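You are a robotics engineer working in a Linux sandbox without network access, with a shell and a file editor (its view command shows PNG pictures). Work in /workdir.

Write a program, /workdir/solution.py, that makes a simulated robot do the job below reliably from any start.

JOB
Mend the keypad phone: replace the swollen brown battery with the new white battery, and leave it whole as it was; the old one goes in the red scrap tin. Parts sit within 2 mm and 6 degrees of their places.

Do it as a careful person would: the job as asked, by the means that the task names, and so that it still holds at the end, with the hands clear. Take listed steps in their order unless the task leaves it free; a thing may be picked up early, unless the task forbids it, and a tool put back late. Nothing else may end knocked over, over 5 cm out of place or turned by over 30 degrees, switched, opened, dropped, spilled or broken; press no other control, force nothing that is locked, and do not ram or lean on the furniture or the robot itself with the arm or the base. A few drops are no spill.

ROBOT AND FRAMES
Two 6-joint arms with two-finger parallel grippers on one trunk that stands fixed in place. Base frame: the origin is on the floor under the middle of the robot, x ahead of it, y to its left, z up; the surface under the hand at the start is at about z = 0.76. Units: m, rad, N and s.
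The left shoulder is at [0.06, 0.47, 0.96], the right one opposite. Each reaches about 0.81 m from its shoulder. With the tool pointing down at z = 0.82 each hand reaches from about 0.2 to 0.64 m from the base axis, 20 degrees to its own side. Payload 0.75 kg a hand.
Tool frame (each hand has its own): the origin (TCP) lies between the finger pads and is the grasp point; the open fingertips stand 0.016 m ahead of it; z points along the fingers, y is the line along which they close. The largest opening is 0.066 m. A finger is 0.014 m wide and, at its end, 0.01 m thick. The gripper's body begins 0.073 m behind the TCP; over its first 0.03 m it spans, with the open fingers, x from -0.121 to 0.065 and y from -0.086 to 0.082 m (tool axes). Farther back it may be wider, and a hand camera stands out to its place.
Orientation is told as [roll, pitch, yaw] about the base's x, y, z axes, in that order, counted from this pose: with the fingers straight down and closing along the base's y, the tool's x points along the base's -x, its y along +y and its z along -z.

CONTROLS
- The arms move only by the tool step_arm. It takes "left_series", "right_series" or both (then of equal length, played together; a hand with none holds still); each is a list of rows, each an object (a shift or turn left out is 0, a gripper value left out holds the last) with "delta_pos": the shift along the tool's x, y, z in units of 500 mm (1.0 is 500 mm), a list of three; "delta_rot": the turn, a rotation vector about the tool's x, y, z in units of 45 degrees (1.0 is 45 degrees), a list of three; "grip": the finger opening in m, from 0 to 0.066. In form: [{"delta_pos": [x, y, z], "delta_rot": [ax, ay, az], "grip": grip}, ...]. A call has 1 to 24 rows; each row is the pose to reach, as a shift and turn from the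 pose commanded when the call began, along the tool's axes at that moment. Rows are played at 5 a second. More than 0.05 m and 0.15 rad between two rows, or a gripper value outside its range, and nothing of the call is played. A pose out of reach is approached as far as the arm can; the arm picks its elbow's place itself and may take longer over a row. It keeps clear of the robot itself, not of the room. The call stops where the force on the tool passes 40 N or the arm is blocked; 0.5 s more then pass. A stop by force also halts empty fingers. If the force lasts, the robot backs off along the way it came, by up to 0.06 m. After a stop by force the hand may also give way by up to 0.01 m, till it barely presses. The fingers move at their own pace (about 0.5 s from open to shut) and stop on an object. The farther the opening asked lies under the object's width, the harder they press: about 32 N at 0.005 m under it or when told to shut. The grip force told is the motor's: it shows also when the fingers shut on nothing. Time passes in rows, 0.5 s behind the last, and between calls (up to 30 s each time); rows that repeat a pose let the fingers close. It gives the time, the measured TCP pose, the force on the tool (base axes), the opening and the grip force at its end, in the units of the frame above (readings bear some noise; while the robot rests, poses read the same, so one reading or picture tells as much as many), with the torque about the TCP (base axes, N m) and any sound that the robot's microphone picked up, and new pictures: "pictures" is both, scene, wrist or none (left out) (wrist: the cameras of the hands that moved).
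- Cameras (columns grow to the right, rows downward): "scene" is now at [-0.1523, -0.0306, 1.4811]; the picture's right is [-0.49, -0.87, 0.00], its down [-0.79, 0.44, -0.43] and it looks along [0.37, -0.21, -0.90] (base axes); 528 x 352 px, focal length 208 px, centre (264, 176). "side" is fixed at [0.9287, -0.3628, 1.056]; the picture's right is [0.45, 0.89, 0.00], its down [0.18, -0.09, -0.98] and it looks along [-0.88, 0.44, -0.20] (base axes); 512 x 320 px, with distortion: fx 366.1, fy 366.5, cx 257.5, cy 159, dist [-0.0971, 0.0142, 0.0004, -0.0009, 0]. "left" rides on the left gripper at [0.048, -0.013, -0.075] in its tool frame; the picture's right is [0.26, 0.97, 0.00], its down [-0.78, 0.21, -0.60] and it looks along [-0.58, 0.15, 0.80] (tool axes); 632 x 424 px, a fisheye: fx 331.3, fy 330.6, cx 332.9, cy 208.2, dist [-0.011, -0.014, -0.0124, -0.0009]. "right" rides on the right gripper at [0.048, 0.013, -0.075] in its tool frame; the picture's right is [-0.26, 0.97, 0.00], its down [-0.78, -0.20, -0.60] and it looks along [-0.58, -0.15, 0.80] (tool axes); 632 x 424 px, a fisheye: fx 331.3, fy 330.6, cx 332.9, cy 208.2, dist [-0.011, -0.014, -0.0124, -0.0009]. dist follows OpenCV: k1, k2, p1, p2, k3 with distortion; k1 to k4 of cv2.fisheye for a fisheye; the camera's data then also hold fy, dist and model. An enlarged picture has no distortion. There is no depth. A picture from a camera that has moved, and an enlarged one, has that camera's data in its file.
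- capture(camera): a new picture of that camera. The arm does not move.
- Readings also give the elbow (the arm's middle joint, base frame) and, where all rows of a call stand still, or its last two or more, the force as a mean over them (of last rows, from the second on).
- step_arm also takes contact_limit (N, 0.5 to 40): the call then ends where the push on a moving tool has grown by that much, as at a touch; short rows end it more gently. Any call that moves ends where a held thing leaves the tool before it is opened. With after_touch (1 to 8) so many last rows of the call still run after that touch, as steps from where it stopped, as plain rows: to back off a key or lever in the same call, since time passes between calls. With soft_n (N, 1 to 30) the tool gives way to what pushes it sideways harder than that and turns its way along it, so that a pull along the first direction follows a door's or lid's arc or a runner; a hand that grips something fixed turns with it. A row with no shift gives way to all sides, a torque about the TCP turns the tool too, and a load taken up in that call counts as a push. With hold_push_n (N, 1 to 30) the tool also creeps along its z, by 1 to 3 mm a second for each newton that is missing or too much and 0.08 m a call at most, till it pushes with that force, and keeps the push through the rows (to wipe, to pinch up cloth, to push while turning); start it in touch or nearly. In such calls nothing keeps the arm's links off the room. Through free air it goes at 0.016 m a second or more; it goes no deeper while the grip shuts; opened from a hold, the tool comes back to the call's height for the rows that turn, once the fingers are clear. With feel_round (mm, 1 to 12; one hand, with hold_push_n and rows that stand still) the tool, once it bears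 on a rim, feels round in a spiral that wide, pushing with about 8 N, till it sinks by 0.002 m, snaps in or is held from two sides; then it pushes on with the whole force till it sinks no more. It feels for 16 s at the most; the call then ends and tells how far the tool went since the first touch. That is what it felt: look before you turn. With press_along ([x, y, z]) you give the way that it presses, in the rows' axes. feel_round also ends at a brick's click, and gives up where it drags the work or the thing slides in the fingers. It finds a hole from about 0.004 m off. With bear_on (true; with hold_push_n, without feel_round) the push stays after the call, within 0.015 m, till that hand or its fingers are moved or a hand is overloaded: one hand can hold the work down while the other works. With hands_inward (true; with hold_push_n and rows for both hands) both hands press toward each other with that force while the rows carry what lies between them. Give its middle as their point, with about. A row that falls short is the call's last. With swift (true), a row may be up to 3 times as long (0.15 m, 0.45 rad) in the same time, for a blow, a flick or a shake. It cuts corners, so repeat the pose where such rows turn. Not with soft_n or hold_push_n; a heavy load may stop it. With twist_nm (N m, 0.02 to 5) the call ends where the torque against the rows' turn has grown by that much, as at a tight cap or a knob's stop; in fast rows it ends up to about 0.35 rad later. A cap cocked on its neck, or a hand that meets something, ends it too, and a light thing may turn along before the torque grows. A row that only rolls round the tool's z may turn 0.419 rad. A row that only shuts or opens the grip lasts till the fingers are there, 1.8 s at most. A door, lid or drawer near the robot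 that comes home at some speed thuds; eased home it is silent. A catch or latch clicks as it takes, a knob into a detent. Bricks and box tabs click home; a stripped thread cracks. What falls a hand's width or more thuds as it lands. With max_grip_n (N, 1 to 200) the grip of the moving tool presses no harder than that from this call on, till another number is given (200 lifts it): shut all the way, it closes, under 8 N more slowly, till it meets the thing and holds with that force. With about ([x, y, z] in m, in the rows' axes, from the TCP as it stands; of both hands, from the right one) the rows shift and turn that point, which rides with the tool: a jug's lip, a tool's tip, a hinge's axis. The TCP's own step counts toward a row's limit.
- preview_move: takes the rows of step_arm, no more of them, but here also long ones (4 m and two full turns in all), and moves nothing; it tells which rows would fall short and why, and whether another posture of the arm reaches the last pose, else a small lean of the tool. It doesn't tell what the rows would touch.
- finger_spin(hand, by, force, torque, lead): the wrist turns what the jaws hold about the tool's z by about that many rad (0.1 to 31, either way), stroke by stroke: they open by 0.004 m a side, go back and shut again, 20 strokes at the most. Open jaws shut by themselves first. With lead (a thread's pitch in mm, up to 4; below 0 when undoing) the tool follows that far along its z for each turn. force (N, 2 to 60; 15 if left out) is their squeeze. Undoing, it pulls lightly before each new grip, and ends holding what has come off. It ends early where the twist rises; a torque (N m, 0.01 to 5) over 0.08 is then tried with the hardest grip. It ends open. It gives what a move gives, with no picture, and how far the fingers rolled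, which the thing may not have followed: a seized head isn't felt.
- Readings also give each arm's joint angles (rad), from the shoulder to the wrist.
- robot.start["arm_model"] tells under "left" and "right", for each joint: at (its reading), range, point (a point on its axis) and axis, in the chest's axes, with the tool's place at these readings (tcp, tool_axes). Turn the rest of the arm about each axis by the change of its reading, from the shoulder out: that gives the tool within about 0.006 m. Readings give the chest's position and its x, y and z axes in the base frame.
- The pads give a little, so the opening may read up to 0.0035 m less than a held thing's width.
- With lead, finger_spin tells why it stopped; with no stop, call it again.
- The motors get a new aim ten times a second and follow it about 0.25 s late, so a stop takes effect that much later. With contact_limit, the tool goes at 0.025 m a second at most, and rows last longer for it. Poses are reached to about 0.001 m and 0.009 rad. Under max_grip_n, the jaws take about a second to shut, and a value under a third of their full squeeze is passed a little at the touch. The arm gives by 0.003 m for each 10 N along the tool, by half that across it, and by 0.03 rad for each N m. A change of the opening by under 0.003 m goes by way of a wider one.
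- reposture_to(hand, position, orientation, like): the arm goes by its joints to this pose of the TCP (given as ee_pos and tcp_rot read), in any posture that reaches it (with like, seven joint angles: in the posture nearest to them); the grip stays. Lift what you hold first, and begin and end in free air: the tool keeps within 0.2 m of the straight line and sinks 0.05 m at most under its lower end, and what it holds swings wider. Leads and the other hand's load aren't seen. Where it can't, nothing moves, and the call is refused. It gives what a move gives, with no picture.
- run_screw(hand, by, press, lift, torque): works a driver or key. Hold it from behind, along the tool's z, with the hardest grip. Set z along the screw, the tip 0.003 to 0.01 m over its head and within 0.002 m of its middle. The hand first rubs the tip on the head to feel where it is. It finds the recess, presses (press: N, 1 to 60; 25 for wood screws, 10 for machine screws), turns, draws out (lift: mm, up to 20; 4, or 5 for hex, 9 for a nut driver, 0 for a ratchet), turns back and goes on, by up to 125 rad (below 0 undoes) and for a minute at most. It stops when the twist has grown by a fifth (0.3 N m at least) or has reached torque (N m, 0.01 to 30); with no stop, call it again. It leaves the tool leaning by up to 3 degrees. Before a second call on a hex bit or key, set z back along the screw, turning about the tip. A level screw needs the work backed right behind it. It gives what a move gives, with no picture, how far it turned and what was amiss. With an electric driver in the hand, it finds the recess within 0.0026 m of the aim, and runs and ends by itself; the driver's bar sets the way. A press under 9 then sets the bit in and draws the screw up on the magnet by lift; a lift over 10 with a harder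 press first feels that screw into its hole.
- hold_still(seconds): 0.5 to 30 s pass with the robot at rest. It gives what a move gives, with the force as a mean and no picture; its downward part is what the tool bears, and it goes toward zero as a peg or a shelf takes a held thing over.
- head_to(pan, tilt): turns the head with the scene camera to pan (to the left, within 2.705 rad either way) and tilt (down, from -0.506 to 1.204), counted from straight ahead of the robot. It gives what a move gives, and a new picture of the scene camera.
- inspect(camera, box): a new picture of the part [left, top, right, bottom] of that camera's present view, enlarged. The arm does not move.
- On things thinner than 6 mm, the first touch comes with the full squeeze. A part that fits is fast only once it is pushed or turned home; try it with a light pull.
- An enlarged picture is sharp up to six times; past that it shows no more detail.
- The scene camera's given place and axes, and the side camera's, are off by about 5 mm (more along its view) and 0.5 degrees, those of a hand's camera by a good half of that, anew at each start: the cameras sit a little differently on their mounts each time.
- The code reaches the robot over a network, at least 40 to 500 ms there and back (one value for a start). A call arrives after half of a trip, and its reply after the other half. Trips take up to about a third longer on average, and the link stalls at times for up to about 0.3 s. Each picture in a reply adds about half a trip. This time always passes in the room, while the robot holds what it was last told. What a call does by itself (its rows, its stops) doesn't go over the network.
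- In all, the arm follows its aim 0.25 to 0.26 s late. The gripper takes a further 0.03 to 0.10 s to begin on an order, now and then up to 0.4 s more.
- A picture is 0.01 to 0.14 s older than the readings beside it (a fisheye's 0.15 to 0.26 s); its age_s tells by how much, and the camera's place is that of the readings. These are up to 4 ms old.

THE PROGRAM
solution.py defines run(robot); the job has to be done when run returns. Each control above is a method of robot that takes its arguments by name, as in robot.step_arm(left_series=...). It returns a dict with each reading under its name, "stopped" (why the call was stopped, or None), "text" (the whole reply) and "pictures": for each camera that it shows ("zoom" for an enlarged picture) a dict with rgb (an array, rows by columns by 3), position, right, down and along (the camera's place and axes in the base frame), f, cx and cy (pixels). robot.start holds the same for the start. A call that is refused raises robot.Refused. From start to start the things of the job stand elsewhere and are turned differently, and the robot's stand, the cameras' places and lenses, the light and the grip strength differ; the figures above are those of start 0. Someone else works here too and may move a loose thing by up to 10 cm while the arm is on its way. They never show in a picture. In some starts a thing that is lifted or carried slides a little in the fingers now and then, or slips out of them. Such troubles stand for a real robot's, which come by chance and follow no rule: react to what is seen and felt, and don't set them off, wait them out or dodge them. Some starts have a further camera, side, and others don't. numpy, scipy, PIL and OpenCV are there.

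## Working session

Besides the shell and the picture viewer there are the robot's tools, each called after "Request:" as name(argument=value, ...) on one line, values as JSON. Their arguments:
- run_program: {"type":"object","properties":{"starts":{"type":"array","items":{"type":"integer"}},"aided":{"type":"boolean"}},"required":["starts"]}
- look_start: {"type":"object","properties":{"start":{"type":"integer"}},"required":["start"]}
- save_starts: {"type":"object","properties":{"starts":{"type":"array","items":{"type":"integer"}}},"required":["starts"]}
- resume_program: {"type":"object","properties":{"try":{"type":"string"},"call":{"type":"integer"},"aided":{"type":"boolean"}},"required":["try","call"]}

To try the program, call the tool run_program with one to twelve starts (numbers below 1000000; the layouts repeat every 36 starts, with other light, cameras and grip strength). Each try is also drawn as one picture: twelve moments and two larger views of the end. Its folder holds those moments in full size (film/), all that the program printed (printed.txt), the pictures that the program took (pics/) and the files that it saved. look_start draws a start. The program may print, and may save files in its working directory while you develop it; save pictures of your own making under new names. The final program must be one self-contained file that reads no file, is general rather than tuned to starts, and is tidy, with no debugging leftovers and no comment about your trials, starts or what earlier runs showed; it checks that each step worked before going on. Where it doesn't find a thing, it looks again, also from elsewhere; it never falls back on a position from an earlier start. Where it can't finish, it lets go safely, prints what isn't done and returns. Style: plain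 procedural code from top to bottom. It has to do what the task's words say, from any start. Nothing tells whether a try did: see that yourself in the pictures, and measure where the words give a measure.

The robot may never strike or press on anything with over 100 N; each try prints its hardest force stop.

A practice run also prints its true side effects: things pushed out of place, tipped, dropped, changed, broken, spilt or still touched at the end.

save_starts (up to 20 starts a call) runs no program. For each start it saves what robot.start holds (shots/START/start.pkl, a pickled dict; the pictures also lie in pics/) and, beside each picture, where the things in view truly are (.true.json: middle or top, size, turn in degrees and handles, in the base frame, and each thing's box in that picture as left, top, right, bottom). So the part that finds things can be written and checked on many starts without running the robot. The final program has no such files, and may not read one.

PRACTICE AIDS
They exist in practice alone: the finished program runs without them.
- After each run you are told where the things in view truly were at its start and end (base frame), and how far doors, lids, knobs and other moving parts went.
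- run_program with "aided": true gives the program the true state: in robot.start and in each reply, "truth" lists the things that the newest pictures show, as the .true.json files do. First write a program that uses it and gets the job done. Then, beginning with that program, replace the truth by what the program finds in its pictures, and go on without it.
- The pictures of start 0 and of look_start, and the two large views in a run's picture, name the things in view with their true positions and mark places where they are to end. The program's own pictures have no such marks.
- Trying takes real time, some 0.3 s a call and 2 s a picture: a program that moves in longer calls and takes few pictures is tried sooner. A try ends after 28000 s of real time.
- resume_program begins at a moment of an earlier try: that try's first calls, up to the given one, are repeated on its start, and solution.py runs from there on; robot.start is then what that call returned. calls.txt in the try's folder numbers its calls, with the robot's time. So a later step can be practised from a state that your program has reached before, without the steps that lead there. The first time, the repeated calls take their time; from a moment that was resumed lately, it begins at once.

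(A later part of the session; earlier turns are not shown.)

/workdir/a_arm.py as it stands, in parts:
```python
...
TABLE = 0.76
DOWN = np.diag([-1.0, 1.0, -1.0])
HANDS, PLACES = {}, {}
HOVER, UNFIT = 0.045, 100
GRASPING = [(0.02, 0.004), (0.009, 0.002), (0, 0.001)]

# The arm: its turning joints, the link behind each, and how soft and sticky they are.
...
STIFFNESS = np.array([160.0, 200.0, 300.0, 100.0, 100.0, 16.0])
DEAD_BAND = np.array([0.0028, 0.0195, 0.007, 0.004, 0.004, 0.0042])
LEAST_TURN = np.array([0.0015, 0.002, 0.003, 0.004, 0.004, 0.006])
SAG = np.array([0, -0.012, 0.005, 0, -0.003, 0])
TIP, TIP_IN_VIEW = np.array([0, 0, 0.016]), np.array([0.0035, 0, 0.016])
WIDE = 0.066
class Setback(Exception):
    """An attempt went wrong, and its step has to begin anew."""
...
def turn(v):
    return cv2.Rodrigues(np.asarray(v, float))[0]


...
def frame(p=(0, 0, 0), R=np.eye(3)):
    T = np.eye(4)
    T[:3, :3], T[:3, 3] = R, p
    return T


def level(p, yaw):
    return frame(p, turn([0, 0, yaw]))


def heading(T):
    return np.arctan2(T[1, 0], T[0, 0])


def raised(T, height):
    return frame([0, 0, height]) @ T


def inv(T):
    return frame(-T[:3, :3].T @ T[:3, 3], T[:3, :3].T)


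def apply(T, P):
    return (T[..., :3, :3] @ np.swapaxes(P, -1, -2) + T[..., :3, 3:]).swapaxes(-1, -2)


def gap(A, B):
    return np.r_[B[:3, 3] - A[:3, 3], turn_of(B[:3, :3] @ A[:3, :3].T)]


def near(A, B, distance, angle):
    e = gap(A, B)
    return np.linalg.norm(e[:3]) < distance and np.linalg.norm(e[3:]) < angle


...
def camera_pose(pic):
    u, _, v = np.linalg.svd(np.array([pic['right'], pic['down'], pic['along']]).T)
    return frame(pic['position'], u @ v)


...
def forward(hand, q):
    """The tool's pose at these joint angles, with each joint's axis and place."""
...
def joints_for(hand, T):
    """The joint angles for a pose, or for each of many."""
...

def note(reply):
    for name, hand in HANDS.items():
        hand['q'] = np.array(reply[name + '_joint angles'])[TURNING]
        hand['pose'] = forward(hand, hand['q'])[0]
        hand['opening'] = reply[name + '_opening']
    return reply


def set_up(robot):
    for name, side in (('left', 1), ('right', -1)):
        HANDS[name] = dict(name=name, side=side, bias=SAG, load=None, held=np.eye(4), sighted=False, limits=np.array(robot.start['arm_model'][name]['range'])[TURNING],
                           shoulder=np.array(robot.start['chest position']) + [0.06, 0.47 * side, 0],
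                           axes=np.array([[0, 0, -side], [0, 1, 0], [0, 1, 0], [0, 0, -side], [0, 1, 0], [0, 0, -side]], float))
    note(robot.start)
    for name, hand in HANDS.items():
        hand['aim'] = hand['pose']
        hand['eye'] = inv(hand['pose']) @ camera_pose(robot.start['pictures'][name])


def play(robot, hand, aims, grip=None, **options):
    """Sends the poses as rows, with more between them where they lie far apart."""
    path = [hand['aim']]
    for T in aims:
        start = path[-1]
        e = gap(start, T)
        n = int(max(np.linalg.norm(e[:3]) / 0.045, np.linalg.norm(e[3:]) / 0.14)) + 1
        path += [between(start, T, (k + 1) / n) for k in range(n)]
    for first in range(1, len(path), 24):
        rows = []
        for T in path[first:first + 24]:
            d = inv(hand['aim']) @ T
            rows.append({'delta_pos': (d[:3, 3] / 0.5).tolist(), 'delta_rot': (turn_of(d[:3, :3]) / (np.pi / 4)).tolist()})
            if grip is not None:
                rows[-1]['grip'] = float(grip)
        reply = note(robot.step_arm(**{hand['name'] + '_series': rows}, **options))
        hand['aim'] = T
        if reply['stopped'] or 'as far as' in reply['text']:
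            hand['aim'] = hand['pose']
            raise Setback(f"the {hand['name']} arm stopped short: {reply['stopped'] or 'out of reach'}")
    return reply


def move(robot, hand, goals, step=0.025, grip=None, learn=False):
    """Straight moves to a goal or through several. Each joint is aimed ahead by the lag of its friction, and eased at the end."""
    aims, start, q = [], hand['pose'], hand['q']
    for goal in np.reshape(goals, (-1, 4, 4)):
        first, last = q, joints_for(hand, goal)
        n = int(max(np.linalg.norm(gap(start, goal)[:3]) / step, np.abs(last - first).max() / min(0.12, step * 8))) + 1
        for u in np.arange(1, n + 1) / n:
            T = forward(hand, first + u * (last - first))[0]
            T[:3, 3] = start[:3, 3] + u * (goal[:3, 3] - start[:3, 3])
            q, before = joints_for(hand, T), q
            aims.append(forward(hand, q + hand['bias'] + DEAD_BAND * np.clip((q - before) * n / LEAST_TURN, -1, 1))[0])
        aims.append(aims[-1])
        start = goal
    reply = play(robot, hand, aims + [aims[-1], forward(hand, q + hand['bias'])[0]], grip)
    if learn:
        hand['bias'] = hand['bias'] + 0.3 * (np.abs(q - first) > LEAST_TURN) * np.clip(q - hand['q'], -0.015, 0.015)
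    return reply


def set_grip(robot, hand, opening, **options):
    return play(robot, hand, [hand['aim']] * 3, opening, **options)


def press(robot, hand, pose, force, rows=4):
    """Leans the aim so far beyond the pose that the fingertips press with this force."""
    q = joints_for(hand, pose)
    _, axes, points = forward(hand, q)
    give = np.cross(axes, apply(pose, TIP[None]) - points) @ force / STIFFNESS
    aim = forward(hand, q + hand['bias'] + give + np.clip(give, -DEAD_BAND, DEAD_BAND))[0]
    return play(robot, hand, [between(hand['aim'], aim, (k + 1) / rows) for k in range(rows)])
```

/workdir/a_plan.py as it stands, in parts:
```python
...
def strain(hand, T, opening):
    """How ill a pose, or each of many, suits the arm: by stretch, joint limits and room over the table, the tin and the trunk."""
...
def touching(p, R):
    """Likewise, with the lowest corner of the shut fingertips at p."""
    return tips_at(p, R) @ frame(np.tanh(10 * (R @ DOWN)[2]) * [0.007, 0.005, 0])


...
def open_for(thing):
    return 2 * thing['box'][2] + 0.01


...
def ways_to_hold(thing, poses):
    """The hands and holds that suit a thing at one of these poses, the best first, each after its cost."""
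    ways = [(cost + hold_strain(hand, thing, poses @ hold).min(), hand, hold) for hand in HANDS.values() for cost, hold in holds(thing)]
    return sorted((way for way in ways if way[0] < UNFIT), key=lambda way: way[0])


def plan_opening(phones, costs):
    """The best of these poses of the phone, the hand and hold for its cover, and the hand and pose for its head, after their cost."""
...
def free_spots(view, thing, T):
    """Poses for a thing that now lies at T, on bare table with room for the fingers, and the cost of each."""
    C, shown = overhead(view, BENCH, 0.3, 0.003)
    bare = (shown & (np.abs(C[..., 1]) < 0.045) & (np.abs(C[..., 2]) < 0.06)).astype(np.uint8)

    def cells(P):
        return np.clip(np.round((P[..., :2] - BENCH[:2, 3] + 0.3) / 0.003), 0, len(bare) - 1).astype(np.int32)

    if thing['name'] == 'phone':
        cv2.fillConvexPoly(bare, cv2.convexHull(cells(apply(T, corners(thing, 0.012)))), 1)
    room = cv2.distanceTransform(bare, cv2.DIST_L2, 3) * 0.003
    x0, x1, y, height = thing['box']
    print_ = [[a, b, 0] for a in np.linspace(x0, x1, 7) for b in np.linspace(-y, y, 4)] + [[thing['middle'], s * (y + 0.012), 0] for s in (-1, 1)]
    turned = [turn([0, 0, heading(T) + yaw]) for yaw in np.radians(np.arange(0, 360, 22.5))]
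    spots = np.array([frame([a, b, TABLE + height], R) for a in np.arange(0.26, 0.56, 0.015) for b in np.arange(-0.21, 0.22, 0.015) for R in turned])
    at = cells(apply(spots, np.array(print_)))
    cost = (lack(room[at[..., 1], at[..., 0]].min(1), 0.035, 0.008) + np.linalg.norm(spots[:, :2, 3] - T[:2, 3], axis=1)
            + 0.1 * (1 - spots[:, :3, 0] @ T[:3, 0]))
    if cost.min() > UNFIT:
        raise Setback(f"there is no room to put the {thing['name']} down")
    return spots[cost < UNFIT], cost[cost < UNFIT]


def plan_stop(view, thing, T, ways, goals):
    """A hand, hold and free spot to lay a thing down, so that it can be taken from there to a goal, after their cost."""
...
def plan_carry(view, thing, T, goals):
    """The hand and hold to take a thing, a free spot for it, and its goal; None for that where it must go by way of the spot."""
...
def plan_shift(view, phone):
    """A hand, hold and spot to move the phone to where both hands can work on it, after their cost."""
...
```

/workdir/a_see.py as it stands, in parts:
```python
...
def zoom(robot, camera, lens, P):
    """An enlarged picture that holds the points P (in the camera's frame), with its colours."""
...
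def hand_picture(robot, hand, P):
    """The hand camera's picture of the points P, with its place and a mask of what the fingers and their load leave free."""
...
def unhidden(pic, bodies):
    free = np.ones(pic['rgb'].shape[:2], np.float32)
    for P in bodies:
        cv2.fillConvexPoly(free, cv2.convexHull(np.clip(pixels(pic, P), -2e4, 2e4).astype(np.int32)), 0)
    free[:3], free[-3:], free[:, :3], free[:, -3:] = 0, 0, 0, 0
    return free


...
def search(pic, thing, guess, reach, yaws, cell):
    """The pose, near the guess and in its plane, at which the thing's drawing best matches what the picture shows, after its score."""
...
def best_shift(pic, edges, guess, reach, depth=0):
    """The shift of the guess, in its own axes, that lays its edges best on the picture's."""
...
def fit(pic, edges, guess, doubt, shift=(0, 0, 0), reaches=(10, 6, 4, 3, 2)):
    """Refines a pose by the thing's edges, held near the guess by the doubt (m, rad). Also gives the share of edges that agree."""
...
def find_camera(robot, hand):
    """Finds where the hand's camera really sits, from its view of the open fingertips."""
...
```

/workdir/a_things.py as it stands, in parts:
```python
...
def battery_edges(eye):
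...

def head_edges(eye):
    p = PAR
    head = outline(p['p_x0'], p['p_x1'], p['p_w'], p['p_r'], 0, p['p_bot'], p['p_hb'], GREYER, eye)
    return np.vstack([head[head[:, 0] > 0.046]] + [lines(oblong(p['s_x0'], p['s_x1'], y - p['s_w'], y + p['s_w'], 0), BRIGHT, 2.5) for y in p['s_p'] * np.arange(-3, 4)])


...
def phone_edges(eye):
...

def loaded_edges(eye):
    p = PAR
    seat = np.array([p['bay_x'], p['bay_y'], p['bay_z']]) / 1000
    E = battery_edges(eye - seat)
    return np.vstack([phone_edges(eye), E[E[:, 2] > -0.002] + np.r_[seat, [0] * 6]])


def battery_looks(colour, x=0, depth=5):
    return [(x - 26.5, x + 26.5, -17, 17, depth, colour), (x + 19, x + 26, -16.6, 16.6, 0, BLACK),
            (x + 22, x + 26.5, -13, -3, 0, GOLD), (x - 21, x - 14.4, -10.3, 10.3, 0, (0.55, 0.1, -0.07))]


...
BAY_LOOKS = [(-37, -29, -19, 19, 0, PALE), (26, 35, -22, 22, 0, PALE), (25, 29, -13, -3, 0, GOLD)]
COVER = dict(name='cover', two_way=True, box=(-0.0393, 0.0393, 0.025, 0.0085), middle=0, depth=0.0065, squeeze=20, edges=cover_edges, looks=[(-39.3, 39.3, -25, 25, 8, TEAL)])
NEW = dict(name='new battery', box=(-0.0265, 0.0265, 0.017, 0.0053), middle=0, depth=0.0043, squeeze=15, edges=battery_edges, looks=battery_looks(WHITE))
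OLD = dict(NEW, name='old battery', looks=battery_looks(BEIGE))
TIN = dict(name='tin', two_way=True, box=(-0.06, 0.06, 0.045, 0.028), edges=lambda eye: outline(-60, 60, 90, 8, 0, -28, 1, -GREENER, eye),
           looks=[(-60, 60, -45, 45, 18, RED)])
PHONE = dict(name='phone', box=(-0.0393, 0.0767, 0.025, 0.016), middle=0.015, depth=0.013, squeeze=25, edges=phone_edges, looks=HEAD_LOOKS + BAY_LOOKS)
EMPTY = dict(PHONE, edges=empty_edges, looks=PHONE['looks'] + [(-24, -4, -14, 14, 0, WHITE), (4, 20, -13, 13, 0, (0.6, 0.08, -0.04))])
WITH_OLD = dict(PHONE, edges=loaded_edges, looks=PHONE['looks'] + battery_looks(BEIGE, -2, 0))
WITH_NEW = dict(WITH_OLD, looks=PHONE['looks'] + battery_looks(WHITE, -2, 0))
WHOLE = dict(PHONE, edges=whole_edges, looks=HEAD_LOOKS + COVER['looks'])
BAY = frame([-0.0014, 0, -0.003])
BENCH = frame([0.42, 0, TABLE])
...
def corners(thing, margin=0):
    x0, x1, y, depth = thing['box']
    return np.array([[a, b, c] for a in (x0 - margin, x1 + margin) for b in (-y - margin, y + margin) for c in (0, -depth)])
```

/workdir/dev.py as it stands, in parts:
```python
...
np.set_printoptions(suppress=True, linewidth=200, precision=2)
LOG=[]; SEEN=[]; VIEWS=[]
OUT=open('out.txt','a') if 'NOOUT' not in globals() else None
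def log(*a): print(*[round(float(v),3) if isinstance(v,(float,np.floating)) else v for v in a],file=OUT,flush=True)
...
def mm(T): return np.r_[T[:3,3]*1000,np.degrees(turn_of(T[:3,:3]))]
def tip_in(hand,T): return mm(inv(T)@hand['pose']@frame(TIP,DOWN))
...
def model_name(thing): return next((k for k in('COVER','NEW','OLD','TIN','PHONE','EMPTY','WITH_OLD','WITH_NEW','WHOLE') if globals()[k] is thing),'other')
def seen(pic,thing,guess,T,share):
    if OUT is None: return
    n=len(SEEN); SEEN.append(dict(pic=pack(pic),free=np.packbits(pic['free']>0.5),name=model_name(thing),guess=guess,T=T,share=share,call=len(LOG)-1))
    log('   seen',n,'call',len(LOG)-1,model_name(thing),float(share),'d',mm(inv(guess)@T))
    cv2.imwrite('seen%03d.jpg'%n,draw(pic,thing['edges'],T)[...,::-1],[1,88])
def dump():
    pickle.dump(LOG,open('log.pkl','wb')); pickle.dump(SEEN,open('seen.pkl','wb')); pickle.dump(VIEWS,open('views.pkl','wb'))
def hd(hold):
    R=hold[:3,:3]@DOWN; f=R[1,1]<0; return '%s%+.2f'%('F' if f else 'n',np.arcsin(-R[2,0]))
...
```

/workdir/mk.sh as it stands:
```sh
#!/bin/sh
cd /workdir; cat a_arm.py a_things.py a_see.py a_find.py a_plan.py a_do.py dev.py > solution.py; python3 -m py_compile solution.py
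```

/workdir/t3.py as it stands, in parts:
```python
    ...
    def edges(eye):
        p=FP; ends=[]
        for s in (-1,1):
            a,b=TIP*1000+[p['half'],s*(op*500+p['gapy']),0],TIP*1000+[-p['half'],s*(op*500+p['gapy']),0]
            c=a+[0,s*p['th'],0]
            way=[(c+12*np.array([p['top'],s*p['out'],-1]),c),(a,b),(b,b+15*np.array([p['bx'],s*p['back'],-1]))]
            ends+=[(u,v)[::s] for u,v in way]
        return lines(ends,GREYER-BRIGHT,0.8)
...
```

```bash
cd /workdir && mkdir -p old/v1 && cp a_*.py dev.py old/v1/ && python3 - <<'EOF'
import re
s=open('a_arm.py').read()
s=s.replace("GRASPING = [(0.02, 0.004), (0.009, 0.002), (0, 0.001)]\n","")
s=s.replace("DEAD_BAND = np.array([0.0028, 0.0195, 0.007, 0.004, 0.004, 0.0042])","DEAD_BAND = np.array([0.0035, 0.018, 0.0067, 0.004, 0.0036, 0.003])")
s=s.replace("SAG = np.array([0, -0.012, 0.005, 0, -0.003, 0])","SAG = np.array([0, 0.0435, 0.026, 0.03, 0.025, 0])")
s=s.replace("bias=SAG, load=None, held=np.eye(4), sighted=False, limits=","bias=np.zeros(6), load=None, held=np.eye(4), parked=False, sighted=False,\n                           limits=")
s=s.replace('''def note(reply):''','''def aim_for(hand, q, ahead=0):
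    """The pose to command so that the soft joints come to these angles under the arm's own weight."""
    T, axes, points = forward(hand, q)
    return forward(hand, q + hand['bias'] + SAG * np.cross(axes, T[:3, 3] - points)[:, 2] + ahead)[0]


def note(reply):''')
s=s.replace("    path = [hand['aim']]\n","    path, hand['parked'] = [hand['aim']], False\n")
s=s.replace("aims.append(forward(hand, q + hand['bias'] + DEAD_BAND * np.clip((q - before) * n / LEAST_TURN, -1, 1))[0])","aims.append(aim_for(hand, q, DEAD_BAND * np.clip((q - before) * n / LEAST_TURN, -1, 1)))")
s=s.replace("aims + [aims[-1], forward(hand, q + hand['bias'])[0]], grip)\n","aims + [aims[-1], aim_for(hand, q)], grip)\n    MOVES.append((hand['name'], len(LOG) - 1, learn, first, q, hand['q'], hand['bias']))  #D\n")
s=s.replace("aim = forward(hand, q + hand['bias'] + give + np.clip(give, -DEAD_BAND, DEAD_BAND))[0]","aim = aim_for(hand, q, give + np.clip(give, -DEAD_BAND, DEAD_BAND))")
open('a_arm.py','w').write(s)

s=open('a_things.py').read()
s=s.replace('''def head_edges(eye):''','''def face_edges(eye):
    E = battery_edges(eye)
    return E[E[:, 2] > -0.002]


def head_edges(eye):''')
a=s.index("def loaded_edges"); b=s.index("def battery_looks")
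s=s[:a]+'''def loaded_edges(eye):
    return np.vstack([phone_edges(eye), face_edges(eye - BAY[:3, 3]) + np.r_[BAY[:3, 3], [0] * 6]])


'''+s[b:]
s=s.replace("BAY = frame([-0.0014, 0, -0.003])","BAY = frame([-0.0012, 0, -0.0032])")
open('a_things.py','w').write(s)

s=open('a_plan.py').read()
s=s.replace("0.035, 0.008) + np.linalg.norm(spots[:, :2, 3] - T[:2, 3], axis=1)","0.03, 0.008) + 2 * np.linalg.norm(spots[:, :2, 3] - T[:2, 3], axis=1)")
open('a_plan.py','w').write(s)

s=open('dev.py').read()
s=s.replace("VIEWS=[]","VIEWS=[]; MOVES=[]").replace("pickle.dump(VIEWS,open('views.pkl','wb'))","pickle.dump(VIEWS,open('views.pkl','wb')); pickle.dump(MOVES,open('moves.pkl','wb'))")
open('dev.py','w').write(s)
EOF
cat > a_find.py <<'EOF'


# ---------------------------------------------------------------- finding things

def track(pic, thing, guess, doubt=(0.003, 0.03)):
    """The pose of a thing that is known to within some mm, and the share of its edges that agree."""
    T, share = fit(pic, thing['edges'], guess, doubt, best_shift(pic, thing['edges'], guess, 0.004))
    seen(pic, thing, guess, T, share)  #D
    return T, share


def identify(pic, thing, guess, reach, halves=(0,)):
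    """Likewise for a thing that is only roughly known and may lie aslant."""
    best = (guess, 0)
    for half in halves:
        score, T = search(pic, thing, guess, reach, half + np.radians(np.arange(-15, 16, 3)), 0.001)
        for tilt in ((0, 0), (0.2, 0), (-0.2, 0), (0, 0.2), (0, -0.2)):
            if best[1] < 0.85 and score > 0.25:
                start = T @ frame(R=turn([*tilt, 0]))
                best = max(best, fit(pic, thing['edges'], start, (0.01, 0.1), reaches=(30, 20, 12, 8, 5, 3, 2)), key=lambda b: b[1])
    seen(pic, thing, guess, *best)  #D
    return best


def peer(robot, hand, P=np.zeros((0, 3))):
    """The hand's picture of the points P. It also tells how the load sits in the fingers, and leaves the load out."""
    if not hand['load']:
        return hand_picture(robot, hand, P)
    thing, T = hand['load'], hand['pose'] @ hand['held']
    pic = hand_picture(robot, hand, np.vstack([P, apply(T, corners(thing, 0.006))]))
    found, share = track(pic, thing, T)
    if share < 0.6:
        found, share = max((found, share), identify(pic, thing, T, 0.012), key=lambda b: b[1])
    if share < 0.45 or not has_hold(hand, thing):
        raise Setback(f"the {thing['name']} does not sit in the fingers as it should")
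    hand['held'] = inv(hand['pose']) @ found
    return dict(pic, free=pic['free'] * unhidden(pic, [apply(inv(pic['place']) @ found, corners(thing, 0.0006))]))


def look(robot, hand, thing, guess, rough=False):
    """The thing's pose as the hand's camera sees it."""
    pic = peer(robot, hand, apply(guess, corners(thing, 0.025 if rough else 0.008)))
    T, share = (guess, 0) if rough else track(pic, thing, guess, (0.0015, 0.008))
    if share < 0.55:
        T, share = identify(pic, thing, guess, 0.025, (0, np.pi) if rough and thing['edges'] is battery_edges else (0,))
    if share < 0.5:
        raise Setback(f"the {thing['name']} is not where it was")
    PLACES[thing['name']] = T
    return T


def sits(robot, hand, T, body, part, place):
    """Whether the hand's camera sees a part in its place on the phone."""
    pic = peer(robot, hand, apply(T, corners(PHONE, 0.008)))
    T, share = track(pic, dict(PHONE, edges=body), T, (0.0015, 0.008))
    found, part_share = track(pic, dict(PHONE, edges=part), T @ place, (0.0015, 0.03))
    log('   sits', mm(inv(T @ place) @ found), share, part_share)  #D
    return min(share, part_share) > 0.55 and near(found, T @ place, 0.0016, 0.05)


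def park(robot, hand):
    """Draws the hand back and takes it out of the scene camera's view."""
    home = frame([0.30, 0.36 * hand['side'], 0.98], DOWN)
    if not hand['parked']:
        back = (TABLE + 0.08 - hand['pose'][2, 3]) / -hand['pose'][2, 2]
        if back > 0.005:
            move(robot, hand, hand['pose'] @ frame([0, 0, -back]), 0.015)
        move(robot, hand, home, 0.04, WIDE)
        note(robot.reposture_to(hand=hand['name'], position=home[:3, 3].tolist(), orientation=[0, 0, 0],
                                like=np.insert(joints_for(hand, home), 2, 0).tolist()))
        hand.update(aim=home, parked=True)
    if not hand['sighted']:
        find_camera(robot, hand)


def bench_corners():
    return apply(BENCH, np.array([[x, y, 0] for x in (-0.23, 0.23) for y in (-0.32, 0.32)]))


def survey(robot):
    """The scene camera's picture of the bench. It also finds the tin."""
    lens = robot.head_to(pan=0, tilt=0.95)['pictures']['scene']
    view = zoom(robot, 'scene', lens, apply(inv(camera_pose(lens)), bench_corners()))
    view = dict(view, place=camera_pose(view), free=unhidden(view, []))
    VIEWS.append((len(LOG) - 1, dict(PLACES)))  #D
    find(robot, view, [TIN], 0.35)
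    return view


def from_above(robot, hand):
    """A hand camera's picture of its half of the bench."""
    move(robot, hand, frame([0.27, 0.1 * hand['side'], 1.03], DOWN), 0.04)
    pic = hand_picture(robot, hand, apply(BENCH, np.array([[x, y * hand['side'], 0] for x in (-0.2, 0.2) for y in (-0.08, 0.3)])))
    park(robot, hand)
    return pic


def spy(view, thing, around, reach):
    """The score and pose of the thing's best match on the table, near a pose."""
    start = level([*around[:2, 3], TABLE + thing['box'][3]], heading(around))
    T = search(view, thing, start, reach, np.radians(np.arange(0, 360, 15)), 0.003)[1]
    yaws = np.radians(np.arange(-9, 10, 3))
    score, T = search(view, thing, T, 0.008, np.r_[yaws, yaws + np.pi], 0.001)
    log('   spy', model_name(thing), reach, float(score), mm(T)[[0, 1, 5]])  #D
    return score, T


def find(robot, view, forms, least, but=None):
    """Which of its forms a thing has, and its pose, passing over a like thing. Where the scene does not show it, the hands look."""
    name = forms[0]['name']
    last = PLACES.get(name, BENCH)
    for hand in (None, *HANDS.values()):
        pic = from_above(robot, hand) if hand else view
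        if but in PLACES:
            pic = dict(pic, free=pic['free'] * unhidden(pic, [apply(inv(pic['place']) @ PLACES[but], corners(NEW, 0.004))]))
        score, T, form = max(((*spy(pic, form, *area), form) for form in forms for area in ((last, 0.02), (BENCH, 0.28))), key=lambda b: b[0])
        if score > least:
            PLACES[name] = T @ level([0, 0, 0], np.pi * (form.get('two_way', False) and T[:3, 0] @ last[:3, 0] < 0))
            return form, PLACES[name]
    raise Setback(f"the {name} is not to be seen")
EOF
cat > a_do.py <<'EOF'


# ---------------------------------------------------------------- handling things

def tool_for(hand, T, place, height=0):
    """The tool's pose that puts the load, or the empty tool, at this height over a place given in the frame T."""
    return T @ raised(place, height) @ inv(hand['held'])


def come_over(robot, hand, thing, T, place, grip=None):
    move(robot, hand, raised(tool_for(hand, T, place), HOVER), 0.02 if hand['load'] else 0.035, grip)
    return look(robot, hand, thing, T, rough=True)


def close_in(robot, hand, thing, T, place, heights):
    """Lowers the hand by sight through these heights over a place on the thing."""
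    for height in heights:
        move(robot, hand, tool_for(hand, T, place, height), 0.006, learn=True)
        T = look(robot, hand, thing, T)
        log('   close', hand['name'], height, gap(tool_for(hand, T, place, height) @ frame(TIP), hand['pose'] @ frame(TIP)) * [1000, 1000, 1000, 57, 57, 57])  #D
    return T


def has_hold(hand, thing):
    return abs(hand['opening'] + 0.001 - 2 * thing['box'][2]) < 0.0035


def take(robot, hand, thing, hold, spot, base, T, place=np.eye(4)):
    """Grips a thing that has this place on a base at T, or is that base itself. The spot is where it can be laid down."""
    for heights in ([0.024, 0.012, 0], [0.012, 0], [0.012, 0], [0.012, 0]):
        T = close_in(robot, hand, base, T, place @ hold, heights)
        miss = gap(T @ place @ hold @ frame(TIP), hand['pose'] @ frame(TIP))
        if abs(miss[2]) < 0.0011 and np.hypot(*miss[:2]) < 0.0025:
            break
    if abs(miss[2]) > 0.0025:
        raise Setback(f"the fingers do not get down to the {thing['name']}")
    set_grip(robot, hand, 2 * thing['box'][2] - 0.012, max_grip_n=thing['squeeze'])
    if not has_hold(hand, thing):
        raise Setback(f"the fingers missed the {thing['name']}")
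    hand.update(load=thing, held=inv(hold), spot=spot)
    return T


def lift(robot, hand):
    start = hand['pose']
    move(robot, hand, raised(start, 0.012), 0.003)
    move(robot, hand, raised(start, HOVER), 0.012)
    peer(robot, hand)


def pick_up(robot, hand, thing, T, hold, spot):
    found = come_over(robot, hand, thing, T, hold, open_for(thing))
    if found[:3, 0] @ T[:3, 0] < 0:
        hold, spot = level([0, 0, 0], np.pi) @ hold, spot @ level([0, 0, 0], np.pi)
    take(robot, hand, thing, hold, spot, thing, found)
    lift(robot, hand)


def release(robot, hand):
    thing = hand['load']
    PLACES[thing['name']] = hand['pose'] @ hand['held']
    hand.update(load=None, held=np.eye(4))
    set_grip(robot, hand, open_for(thing))


def lower(robot, hand, goal):
    """Lowers the load toward its goal till something bears it, and lets go."""
    tool, lags = goal @ inv(hand['held']), []
    for height in np.arange(0.014, -0.02, -0.005):
        move(robot, hand, raised(tool, height), 0.006)
        lags.append(hand['pose'][2, 3] - tool[2, 3] - height)
        if lags[-1] > np.mean(lags[:2]) + 0.003:
            break
    log('   lags', np.array(lags) * 1000)  #D
    release(robot, hand)


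def lay_down(robot, hand):
    move(robot, hand, raised(hand['spot'] @ inv(hand['held']), HOVER), 0.02)
    if not has_hold(hand, hand['load']):
        raise Setback(f"the {hand['load']['name']} has left the fingers")
    lower(robot, hand, hand['spot'])


def seat(robot, hand, phone, T, place, heights):
    """Sets the load into its place on the phone, by way of these heights, lets go and draws the hand up."""
    for _ in range(4):
        T = close_in(robot, hand, phone, T, place, heights)
        move(robot, hand, tool_for(hand, T, place, -0.0015), 0.0025)
        T = look(robot, hand, phone, T)
        log('   seated', mm(inv(T @ place) @ hand['pose'] @ hand['held']))  #D
        if near(hand['pose'] @ hand['held'], T @ place, 0.0025, 0.05):
            release(robot, hand)
            move(robot, hand, raised(hand['pose'], 0.025), 0.006)
            return T
        move(robot, hand, raised(hand['pose'], heights[-1]), 0.004)
    raise Setback(f"the {hand['load']['name']} does not go into its place")


def clear_hands(robot):
    """Lays down what a hand still holds, and parks both."""
    for hand in sorted(HANDS.values(), key=lambda hand: hand['load'] is not None):
        if hand['load'] and has_hold(hand, hand['load']):
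            move(robot, hand, raised(hand['pose'], max(0.002, TABLE + 0.06 - hand['pose'][2, 3])), 0.008)
            lay_down(robot, hand)
        elif hand['load']:
            release(robot, hand)
        park(robot, hand)


# ---------------------------------------------------------------- the job
# Each step begins with a look at the bench, and tells whether it is done.

def pull_cover(robot, view, T, worker, hold, holder, lean):
    """One hand holds the phone down by its head while the other pulls the cover off."""
    spot = plan_stop(view, COVER, T, [(0, worker, hold)], T[None])[3]
    log('   worker', worker['name'], hd(hold), 'holder', mm(lean @ frame(R=DOWN))[3:], 'spot', mm(spot)[[0, 1, 5]])  #D
    pinned = come_over(robot, holder, WHOLE, T, lean, 0)
    pinned = close_in(robot, holder, WHOLE, pinned, lean, [0.025, 0.012])
    move(robot, worker, raised(T @ hold, HOVER) @ frame([0, 0, -0.06]), 0.035, open_for(COVER))
    T = take(robot, worker, COVER, hold, spot, WHOLE, come_over(robot, worker, WHOLE, T, hold))
    pinned = look(robot, holder, WHOLE, pinned)
    move(robot, holder, pinned @ lean, 0.003)
    press(robot, holder, pinned @ lean, [0, 0, -20], 6)
    move(robot, worker, T @ frame([0, 0, 0.012]) @ hold, 0.0015)
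    move(robot, worker, T @ frame([-0.012, 0, HOVER]) @ hold, 0.006)
    press(robot, holder, pinned @ lean, [0, 0, 0])
    park(robot, holder)
    peer(robot, worker)
    lay_down(robot, worker)


def open_phone(robot, view):
    form, T = find(robot, view, [WHOLE, WITH_OLD] if 'cover' in PLACES else [WHOLE], 0.4)
    if 'cover' in PLACES:
        cover = find(robot, view, [COVER], 0.5)[1]
        if form is WITH_OLD and (np.abs((inv(T) @ cover)[:2, 3] - [0.019, 0]) > [0.085, 0.05]).any():
            return True
        if not near(raised(cover, 0.0075), T, 0.012, 0.12):
            hand, hold, spot = plan_stop(view, COVER, cover, ways_to_hold(COVER, cover), T[None])[1:]
            pick_up(robot, hand, COVER, cover, hold, spot)
            return lay_down(robot, hand)
    cost, *plan = plan_opening(T[None], 0)
    log('   plan opening', cost)  #D
    if cost > 0.9:
        shifted, *shift = plan_shift(view, T)
        log('   plan shift', shifted, *[mm(s)[[0, 1, 5]] for s in shift[2:]])  #D
        if shifted + 0.2 < cost:
            hand, hold, spot = shift
            PLACES.setdefault('home', T)
            pick_up(robot, hand, WHOLE, T, hold, spot)
            return lay_down(robot, hand)
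    if not plan:
        raise Setback('the phone is out of reach')
    pull_cover(robot, view, *plan)


def scrap_old_battery(robot, view):
    tin = PLACES['tin']
    form, phone = find(robot, view, [WITH_OLD, EMPTY] if 'old battery' in PLACES else [WITH_OLD], 0.4)
    if form is EMPTY:
        find(robot, view, [NEW], 0.6, but='old battery')
    T = phone @ BAY if form is WITH_OLD else find(robot, view, [OLD], 0.4, but='new battery')[1]
    if (np.abs((inv(tin) @ T)[:2, 3]) < [0.048, 0.033]).all():
        return True
    goals = np.array([tin @ level([x, 0, -0.0185], yaw) for x in (-0.012, 0, 0.012) for yaw in np.radians(np.arange(0, 360, 22.5))])
    hand, hold, spot, goal = plan_carry(view, OLD, T, goals)
    if form is WITH_OLD:
        take(robot, hand, OLD, hold, spot, WITH_OLD, come_over(robot, hand, WITH_OLD, phone, BAY @ hold, open_for(OLD)), BAY)
        lift(robot, hand)
    else:
        pick_up(robot, hand, OLD, T, hold, spot)
    if goal is None:
        return lay_down(robot, hand)
    place = inv(tin) @ goal
    if (hand['held'] @ hold)[0, 0] * (inv(hand['held']) @ inv(hold))[0, 0] < 0:
        place = place @ level([0, 0, 0], np.pi)
    tin = come_over(robot, hand, TIN, tin, place)
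    lower(robot, hand, close_in(robot, hand, TIN, tin, place, [0.03]) @ place)


def fit_new_battery(robot, view):
    form, phone = find(robot, view, [EMPTY, WITH_NEW], 0.4)
    T = phone @ BAY if form is WITH_NEW else find(robot, view, [NEW], 0.5, but='old battery')[1]
    hand, hold, spot, goal = plan_carry(view, NEW, T, (phone @ BAY)[None])
    if form is WITH_NEW and sits(robot, hand, come_over(robot, hand, PHONE, phone, BAY @ hold), phone_edges, face_edges, BAY):
        return True
    pick_up(robot, hand, NEW, T, hold, spot)
    if goal is None or strain(hand, goal @ inv(hand['held']), open_for(NEW)) > UNFIT:
        return lay_down(robot, hand)
    phone = seat(robot, hand, EMPTY, come_over(robot, hand, EMPTY, phone, BAY), BAY, [0.024, 0.011])
    return sits(robot, hand, phone, phone_edges, face_edges, BAY)


def close_phone(robot, view):
    form, phone = find(robot, view, [WITH_NEW, WHOLE], 0.4)
    T = find(robot, view, [COVER], 0.5)[1]
    hand, hold, spot, goal = plan_carry(view, COVER, T, phone[None])
    if goal is not None:
        phone = come_over(robot, hand, form, phone, hold, open_for(COVER))
        phone = close_in(robot, hand, form, phone, hold, [0.025])
    if form is not WHOLE or not near(raised(T, 0.0075), PLACES['phone'], 0.012, 0.12):
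        move(robot, hand, raised(hand['pose'], 0.02))
        pick_up(robot, hand, COVER, T, hold, spot)
        if goal is None:
            return lay_down(robot, hand)
        move(robot, hand, raised(tool_for(hand, phone, np.eye(4)), HOVER), 0.02)
        peer(robot, hand)
        phone = seat(robot, hand, WITH_NEW, phone, frame([-0.0003, 0, 0]), [0.013])
    phone = look(robot, hand, WHOLE, phone)
    tips = frame([0, 0, 0], hold[:3, :3]) @ frame(-TIP)
    for force in (10, 20):
        move(robot, hand, raised(phone @ tips, 0.014), 0.008, 0)
        phone = look(robot, hand, WHOLE, phone)
        replies = [move(robot, hand, raised(phone @ tips, 0.001), 0.004), press(robot, hand, phone @ tips, [0, 0, -force])]
        log('   press', force, [r.get('heard') for r in replies], tip_in(hand, phone), replies[1][hand['name'] + '_contact_force'])  #D
        move(robot, hand, raised(phone @ tips, 0.02), 0.005)
        set_grip(robot, hand, WIDE)
        if sits(robot, hand, phone, head_edges, cover_edges, np.eye(4)):
            return True


def put_phone_back(robot, view):
    T = find(robot, view, [WHOLE], 0.6)[1]
    if near(T, PLACES.get('home', T), 0.02, 0.2):
        return True
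    hand, hold, spot, goal = plan_carry(view, WHOLE, T, PLACES['home'][None])
    pick_up(robot, hand, WHOLE, T, hold, spot if goal is None else goal)
    lay_down(robot, hand)


STEPS = [(open_phone, 'taking the cover off'), (scrap_old_battery, 'putting the old battery in the tin'),
         (fit_new_battery, 'fitting the new battery'), (close_phone, 'closing the cover'), (put_phone_back, 'putting the phone back')]


def run(robot):
    set_up(robot)
    done, tries = 0, 0
    while done < len(STEPS) and tries < 8:
        log(STEPS[done][0].__name__, 'call', len(LOG) - 1)  #D
        tries += 1
        try:
            clear_hands(robot)
            if STEPS[done][0](robot, survey(robot)):
                done, tries = done + 1, 0
        except (Setback, robot.Refused) as setback:
            log('SETBACK', setback)  #D
            print(f'Setback: {setback}')
    for _ in range(3):
        try:
            clear_hands(robot)
        except (Setback, robot.Refused) as setback:
            print(f'Setback: {setback}')
    print('Not done: ' + ', '.join(name for _, name in STEPS[done:]) if done < len(STEPS) else 'The phone is mended.')
EOF
./mk.sh
```

```text
(no output)
```

```bash
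cd /workdir && python3 - <<'EOF'
s=open('a_find.py').read()
s=s.replace('''def sits(robot, hand, T, body, part, place):
    """Whether the hand's camera sees a part in its place on the phone."""''','''def sits(robot, hand, T, body, part, place, slack):
    """Whether the hand's camera sees a part in its place on the phone, each told by its edges."""''')
s=s.replace("near(found, T @ place, 0.0016, 0.05)","near(found, T @ place, slack, 30 * slack)")
s=s.replace('''            PLACES[name] = T @ level([0, 0, 0], np.pi * (form.get('two_way', False) and T[:3, 0] @ last[:3, 0] < 0))
''','''            mistaken = name != 'phone' and name in PLACES and T[:3, 0] @ last[:3, 0] < 0
            PLACES[name] = T @ level([0, 0, 0], np.pi * mistaken)
''')
open('a_find.py','w').write(s)
s=open('a_things.py').read()
s=s.replace("two_way=True, ","")
open('a_things.py','w').write(s)

s=open('a_do.py').read()
s=s.replace('''        hold, spot = level([0, 0, 0], np.pi) @ hold, spot @ level([0, 0, 0], np.pi)
''','''        raise Setback(f"the {thing['name']} lies the other way round")
''')
s=s.replace('''def seat(robot''','''def put_aside(robot, view, thing, T, goal):
    hand, hold, spot = plan_stop(view, thing, T, ways_to_hold(thing, T)[:4], goal[None])[1:]
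    pick_up(robot, hand, thing, T, hold, spot)
    lay_down(robot, hand)


def seat(robot''')
s=s.replace('''by way of these heights, lets go and draws the hand up."""''','''by way of these heights, and lets go."""''')
s=s.replace('''            release(robot, hand)
            move(robot, hand, raised(hand['pose'], 0.025), 0.006)
            return T
''','''            return release(robot, hand)
''')
a=s.index("def pull_cover"); b=s.index("STEPS = [")
s=s[:a]+'''def lies_on(phone, cover):
    return (np.abs((inv(phone) @ cover)[:2, 3] - [0.019, 0]) < [0.085, 0.045]).all()


def pull_cover(robot, view, T, worker, hold, holder, lean):
    """One hand holds the phone down by its head while the other pulls the cover off."""
    spot = plan_stop(view, COVER, T, [(0, worker, hold)], T[None])[3]
    log('   worker', worker['name'], hd(hold), 'holder', mm(lean @ frame(R=DOWN))[3:], 'spot', mm(spot)[[0, 1, 5]])  #D
    pinned = come_over(robot, holder, WHOLE, T, lean, 0)
    pinned = close_in(robot, holder, WHOLE, pinned, lean, [0.025, 0.012])
    move(robot, worker, raised(T @ hold, HOVER) @ frame([0, 0, -0.06]), 0.035, open_for(COVER))
    found = take(robot, worker, COVER, hold, spot, WHOLE, come_over(robot, worker, WHOLE, T, hold))
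    PLACES.setdefault('home', T)
    pinned = look(robot, holder, WHOLE, pinned)
    move(robot, holder, pinned @ lean, 0.003)
    press(robot, holder, pinned @ lean, [0, 0, -20], 6)
    move(robot, worker, found @ frame([0, 0, 0.012]) @ hold, 0.0015)
    move(robot, worker, found @ frame([-0.012, 0, HOVER]) @ hold, 0.006)
    press(robot, holder, pinned @ lean, [0, 0, 0])
    park(robot, holder)
    peer(robot, worker)
    lay_down(robot, worker)


def open_phone(robot, view):
    form, T = find(robot, view, [WHOLE, WITH_OLD] if 'cover' in PLACES else [WHOLE], 0.4)
    if 'cover' in PLACES:
        cover = find(robot, view, [COVER], 0.5)[1]
        if not lies_on(T, cover):
            if near(T, PLACES['home'], 0.03, 0.3):
                del PLACES['home']
            return True
        if form is not WHOLE or not near(cover, T, 0.015, 0.1):
            return put_aside(robot, view, COVER, cover, T)
    cost, *plan = plan_opening(T[None], 0)
    log('   plan opening', cost)  #D
    if cost > 0.9:
        shifted, *shift = plan_shift(view, T)
        log('   plan shift', shifted, *[mm(s)[[0, 1, 5]] for s in shift[2:]])  #D
        if shifted + 0.2 < cost:
            hand, hold, spot = shift
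            pick_up(robot, hand, WHOLE, T, hold, spot)
            PLACES.setdefault('home', T)
            return lay_down(robot, hand)
    if not plan:
        raise Setback('the phone is out of reach')
    pull_cover(robot, view, *plan)


def scrap_old_battery(robot, view):
    tin = PLACES['tin']
    form, phone = find(robot, view, [WITH_OLD, EMPTY] if 'old battery' in PLACES else [WITH_OLD], 0.4)
    find(robot, view, [NEW], 0.5)
    T = phone @ BAY if form is WITH_OLD else find(robot, view, [OLD], 0.4, but='new battery')[1]
    if (np.abs((inv(tin) @ T)[:2, 3]) < [0.048, 0.033]).all():
        return True
    goals = np.array([tin @ level([x, 0, -0.0185], yaw) for x in (-0.012, 0, 0.012) for yaw in np.radians(np.arange(0, 360, 22.5))])
    hand, hold, spot, goal = plan_carry(view, OLD, T, goals)
    if form is WITH_OLD:
        take(robot, hand, OLD, hold, spot, WITH_OLD, come_over(robot, hand, WITH_OLD, phone, BAY @ hold, open_for(OLD)), BAY)
        lift(robot, hand)
    else:
        pick_up(robot, hand, OLD, T, hold, spot)
    if goal is None:
        return lay_down(robot, hand)
    place = inv(tin) @ goal
    tin = come_over(robot, hand, TIN, tin, place)
    lower(robot, hand, close_in(robot, hand, TIN, tin, place, [0.03]) @ place)


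def fit_new_battery(robot, view):
    form, phone = find(robot, view, [EMPTY, WITH_NEW], 0.4)
    T = phone @ BAY if form is WITH_NEW else find(robot, view, [NEW], 0.5, but='old battery')[1]
    hand, hold, spot, goal = plan_carry(view, NEW, T, (phone @ BAY)[None])
    if form is WITH_NEW and sits(robot, hand, come_over(robot, hand, form, phone, BAY @ hold), phone_edges, face_edges, BAY, 0.0016):
        return True
    pick_up(robot, hand, NEW, T, hold, spot)
    if goal is None:
        return lay_down(robot, hand)
    seat(robot, hand, EMPTY, come_over(robot, hand, EMPTY, phone, BAY), BAY, [0.024, 0.011])


def press_cover(robot, hand, phone, hold):
    """Presses the cover home with the shut fingertips. Tells whether it is flush."""
    tips = touching([0, 0, 0], hold[:3, :3] @ DOWN)
    for force in (10, 20):
        set_grip(robot, hand, 0)
        phone = close_in(robot, hand, WHOLE, phone, tips, [0.013])
        replies = [move(robot, hand, phone @ tips, 0.004), press(robot, hand, phone @ tips, [0, 0, -force])]
        log('   press', force, [r.get('heard') for r in replies], tip_in(hand, phone), replies[1][hand['name'] + '_contact_force'])  #D
        move(robot, hand, raised(phone @ tips, 0.025), 0.005)
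        set_grip(robot, hand, WIDE)
        if sits(robot, hand, phone, head_edges, cover_edges, np.eye(4), 0.0013):
            return True


def close_phone(robot, view):
    form, phone = find(robot, view, [WITH_NEW, WHOLE], 0.4)
    T = find(robot, view, [COVER], 0.5)[1]
    hand, hold, spot, goal = plan_carry(view, COVER, T, phone[None])
    if lies_on(phone, T):
        if form is WHOLE and near(T, phone, 0.015, 0.1):
            found = come_over(robot, hand, WHOLE, phone, hold)
            if sits(robot, hand, found, head_edges, cover_edges, np.eye(4), 0.003):
                return press_cover(robot, hand, found, hold)
        return put_aside(robot, view, COVER, T, phone)
    if goal is None:
        return put_aside(robot, view, COVER, T, phone)
    # The cover will hide most of the phone, so the empty hand sights it first.
    phone = close_in(robot, hand, WITH_NEW, come_over(robot, hand, WITH_NEW, phone, hold, open_for(COVER)), hold, [0.03])
    pick_up(robot, hand, COVER, T, hold, spot)
    move(robot, hand, raised(tool_for(hand, phone, np.eye(4)), HOVER), 0.02)
    peer(robot, hand)
    seat(robot, hand, WITH_NEW, phone, frame([-0.0003, 0, 0]), [0.012])


def put_phone_back(robot, view):
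    T = find(robot, view, [WHOLE], 0.6)[1]
    if near(T, PLACES.get('home', T), 0.02, 0.2):
        return True
    hand, hold, spot, goal = plan_carry(view, WHOLE, T, PLACES['home'][None])
    pick_up(robot, hand, WHOLE, T, hold, spot if goal is None else goal)
    lay_down(robot, hand)


'''+s[b:]
s=s.replace("tries < 8","tries < 12")
open('a_do.py','w').write(s)
EOF
./mk.sh
```

```text
(no output)
```

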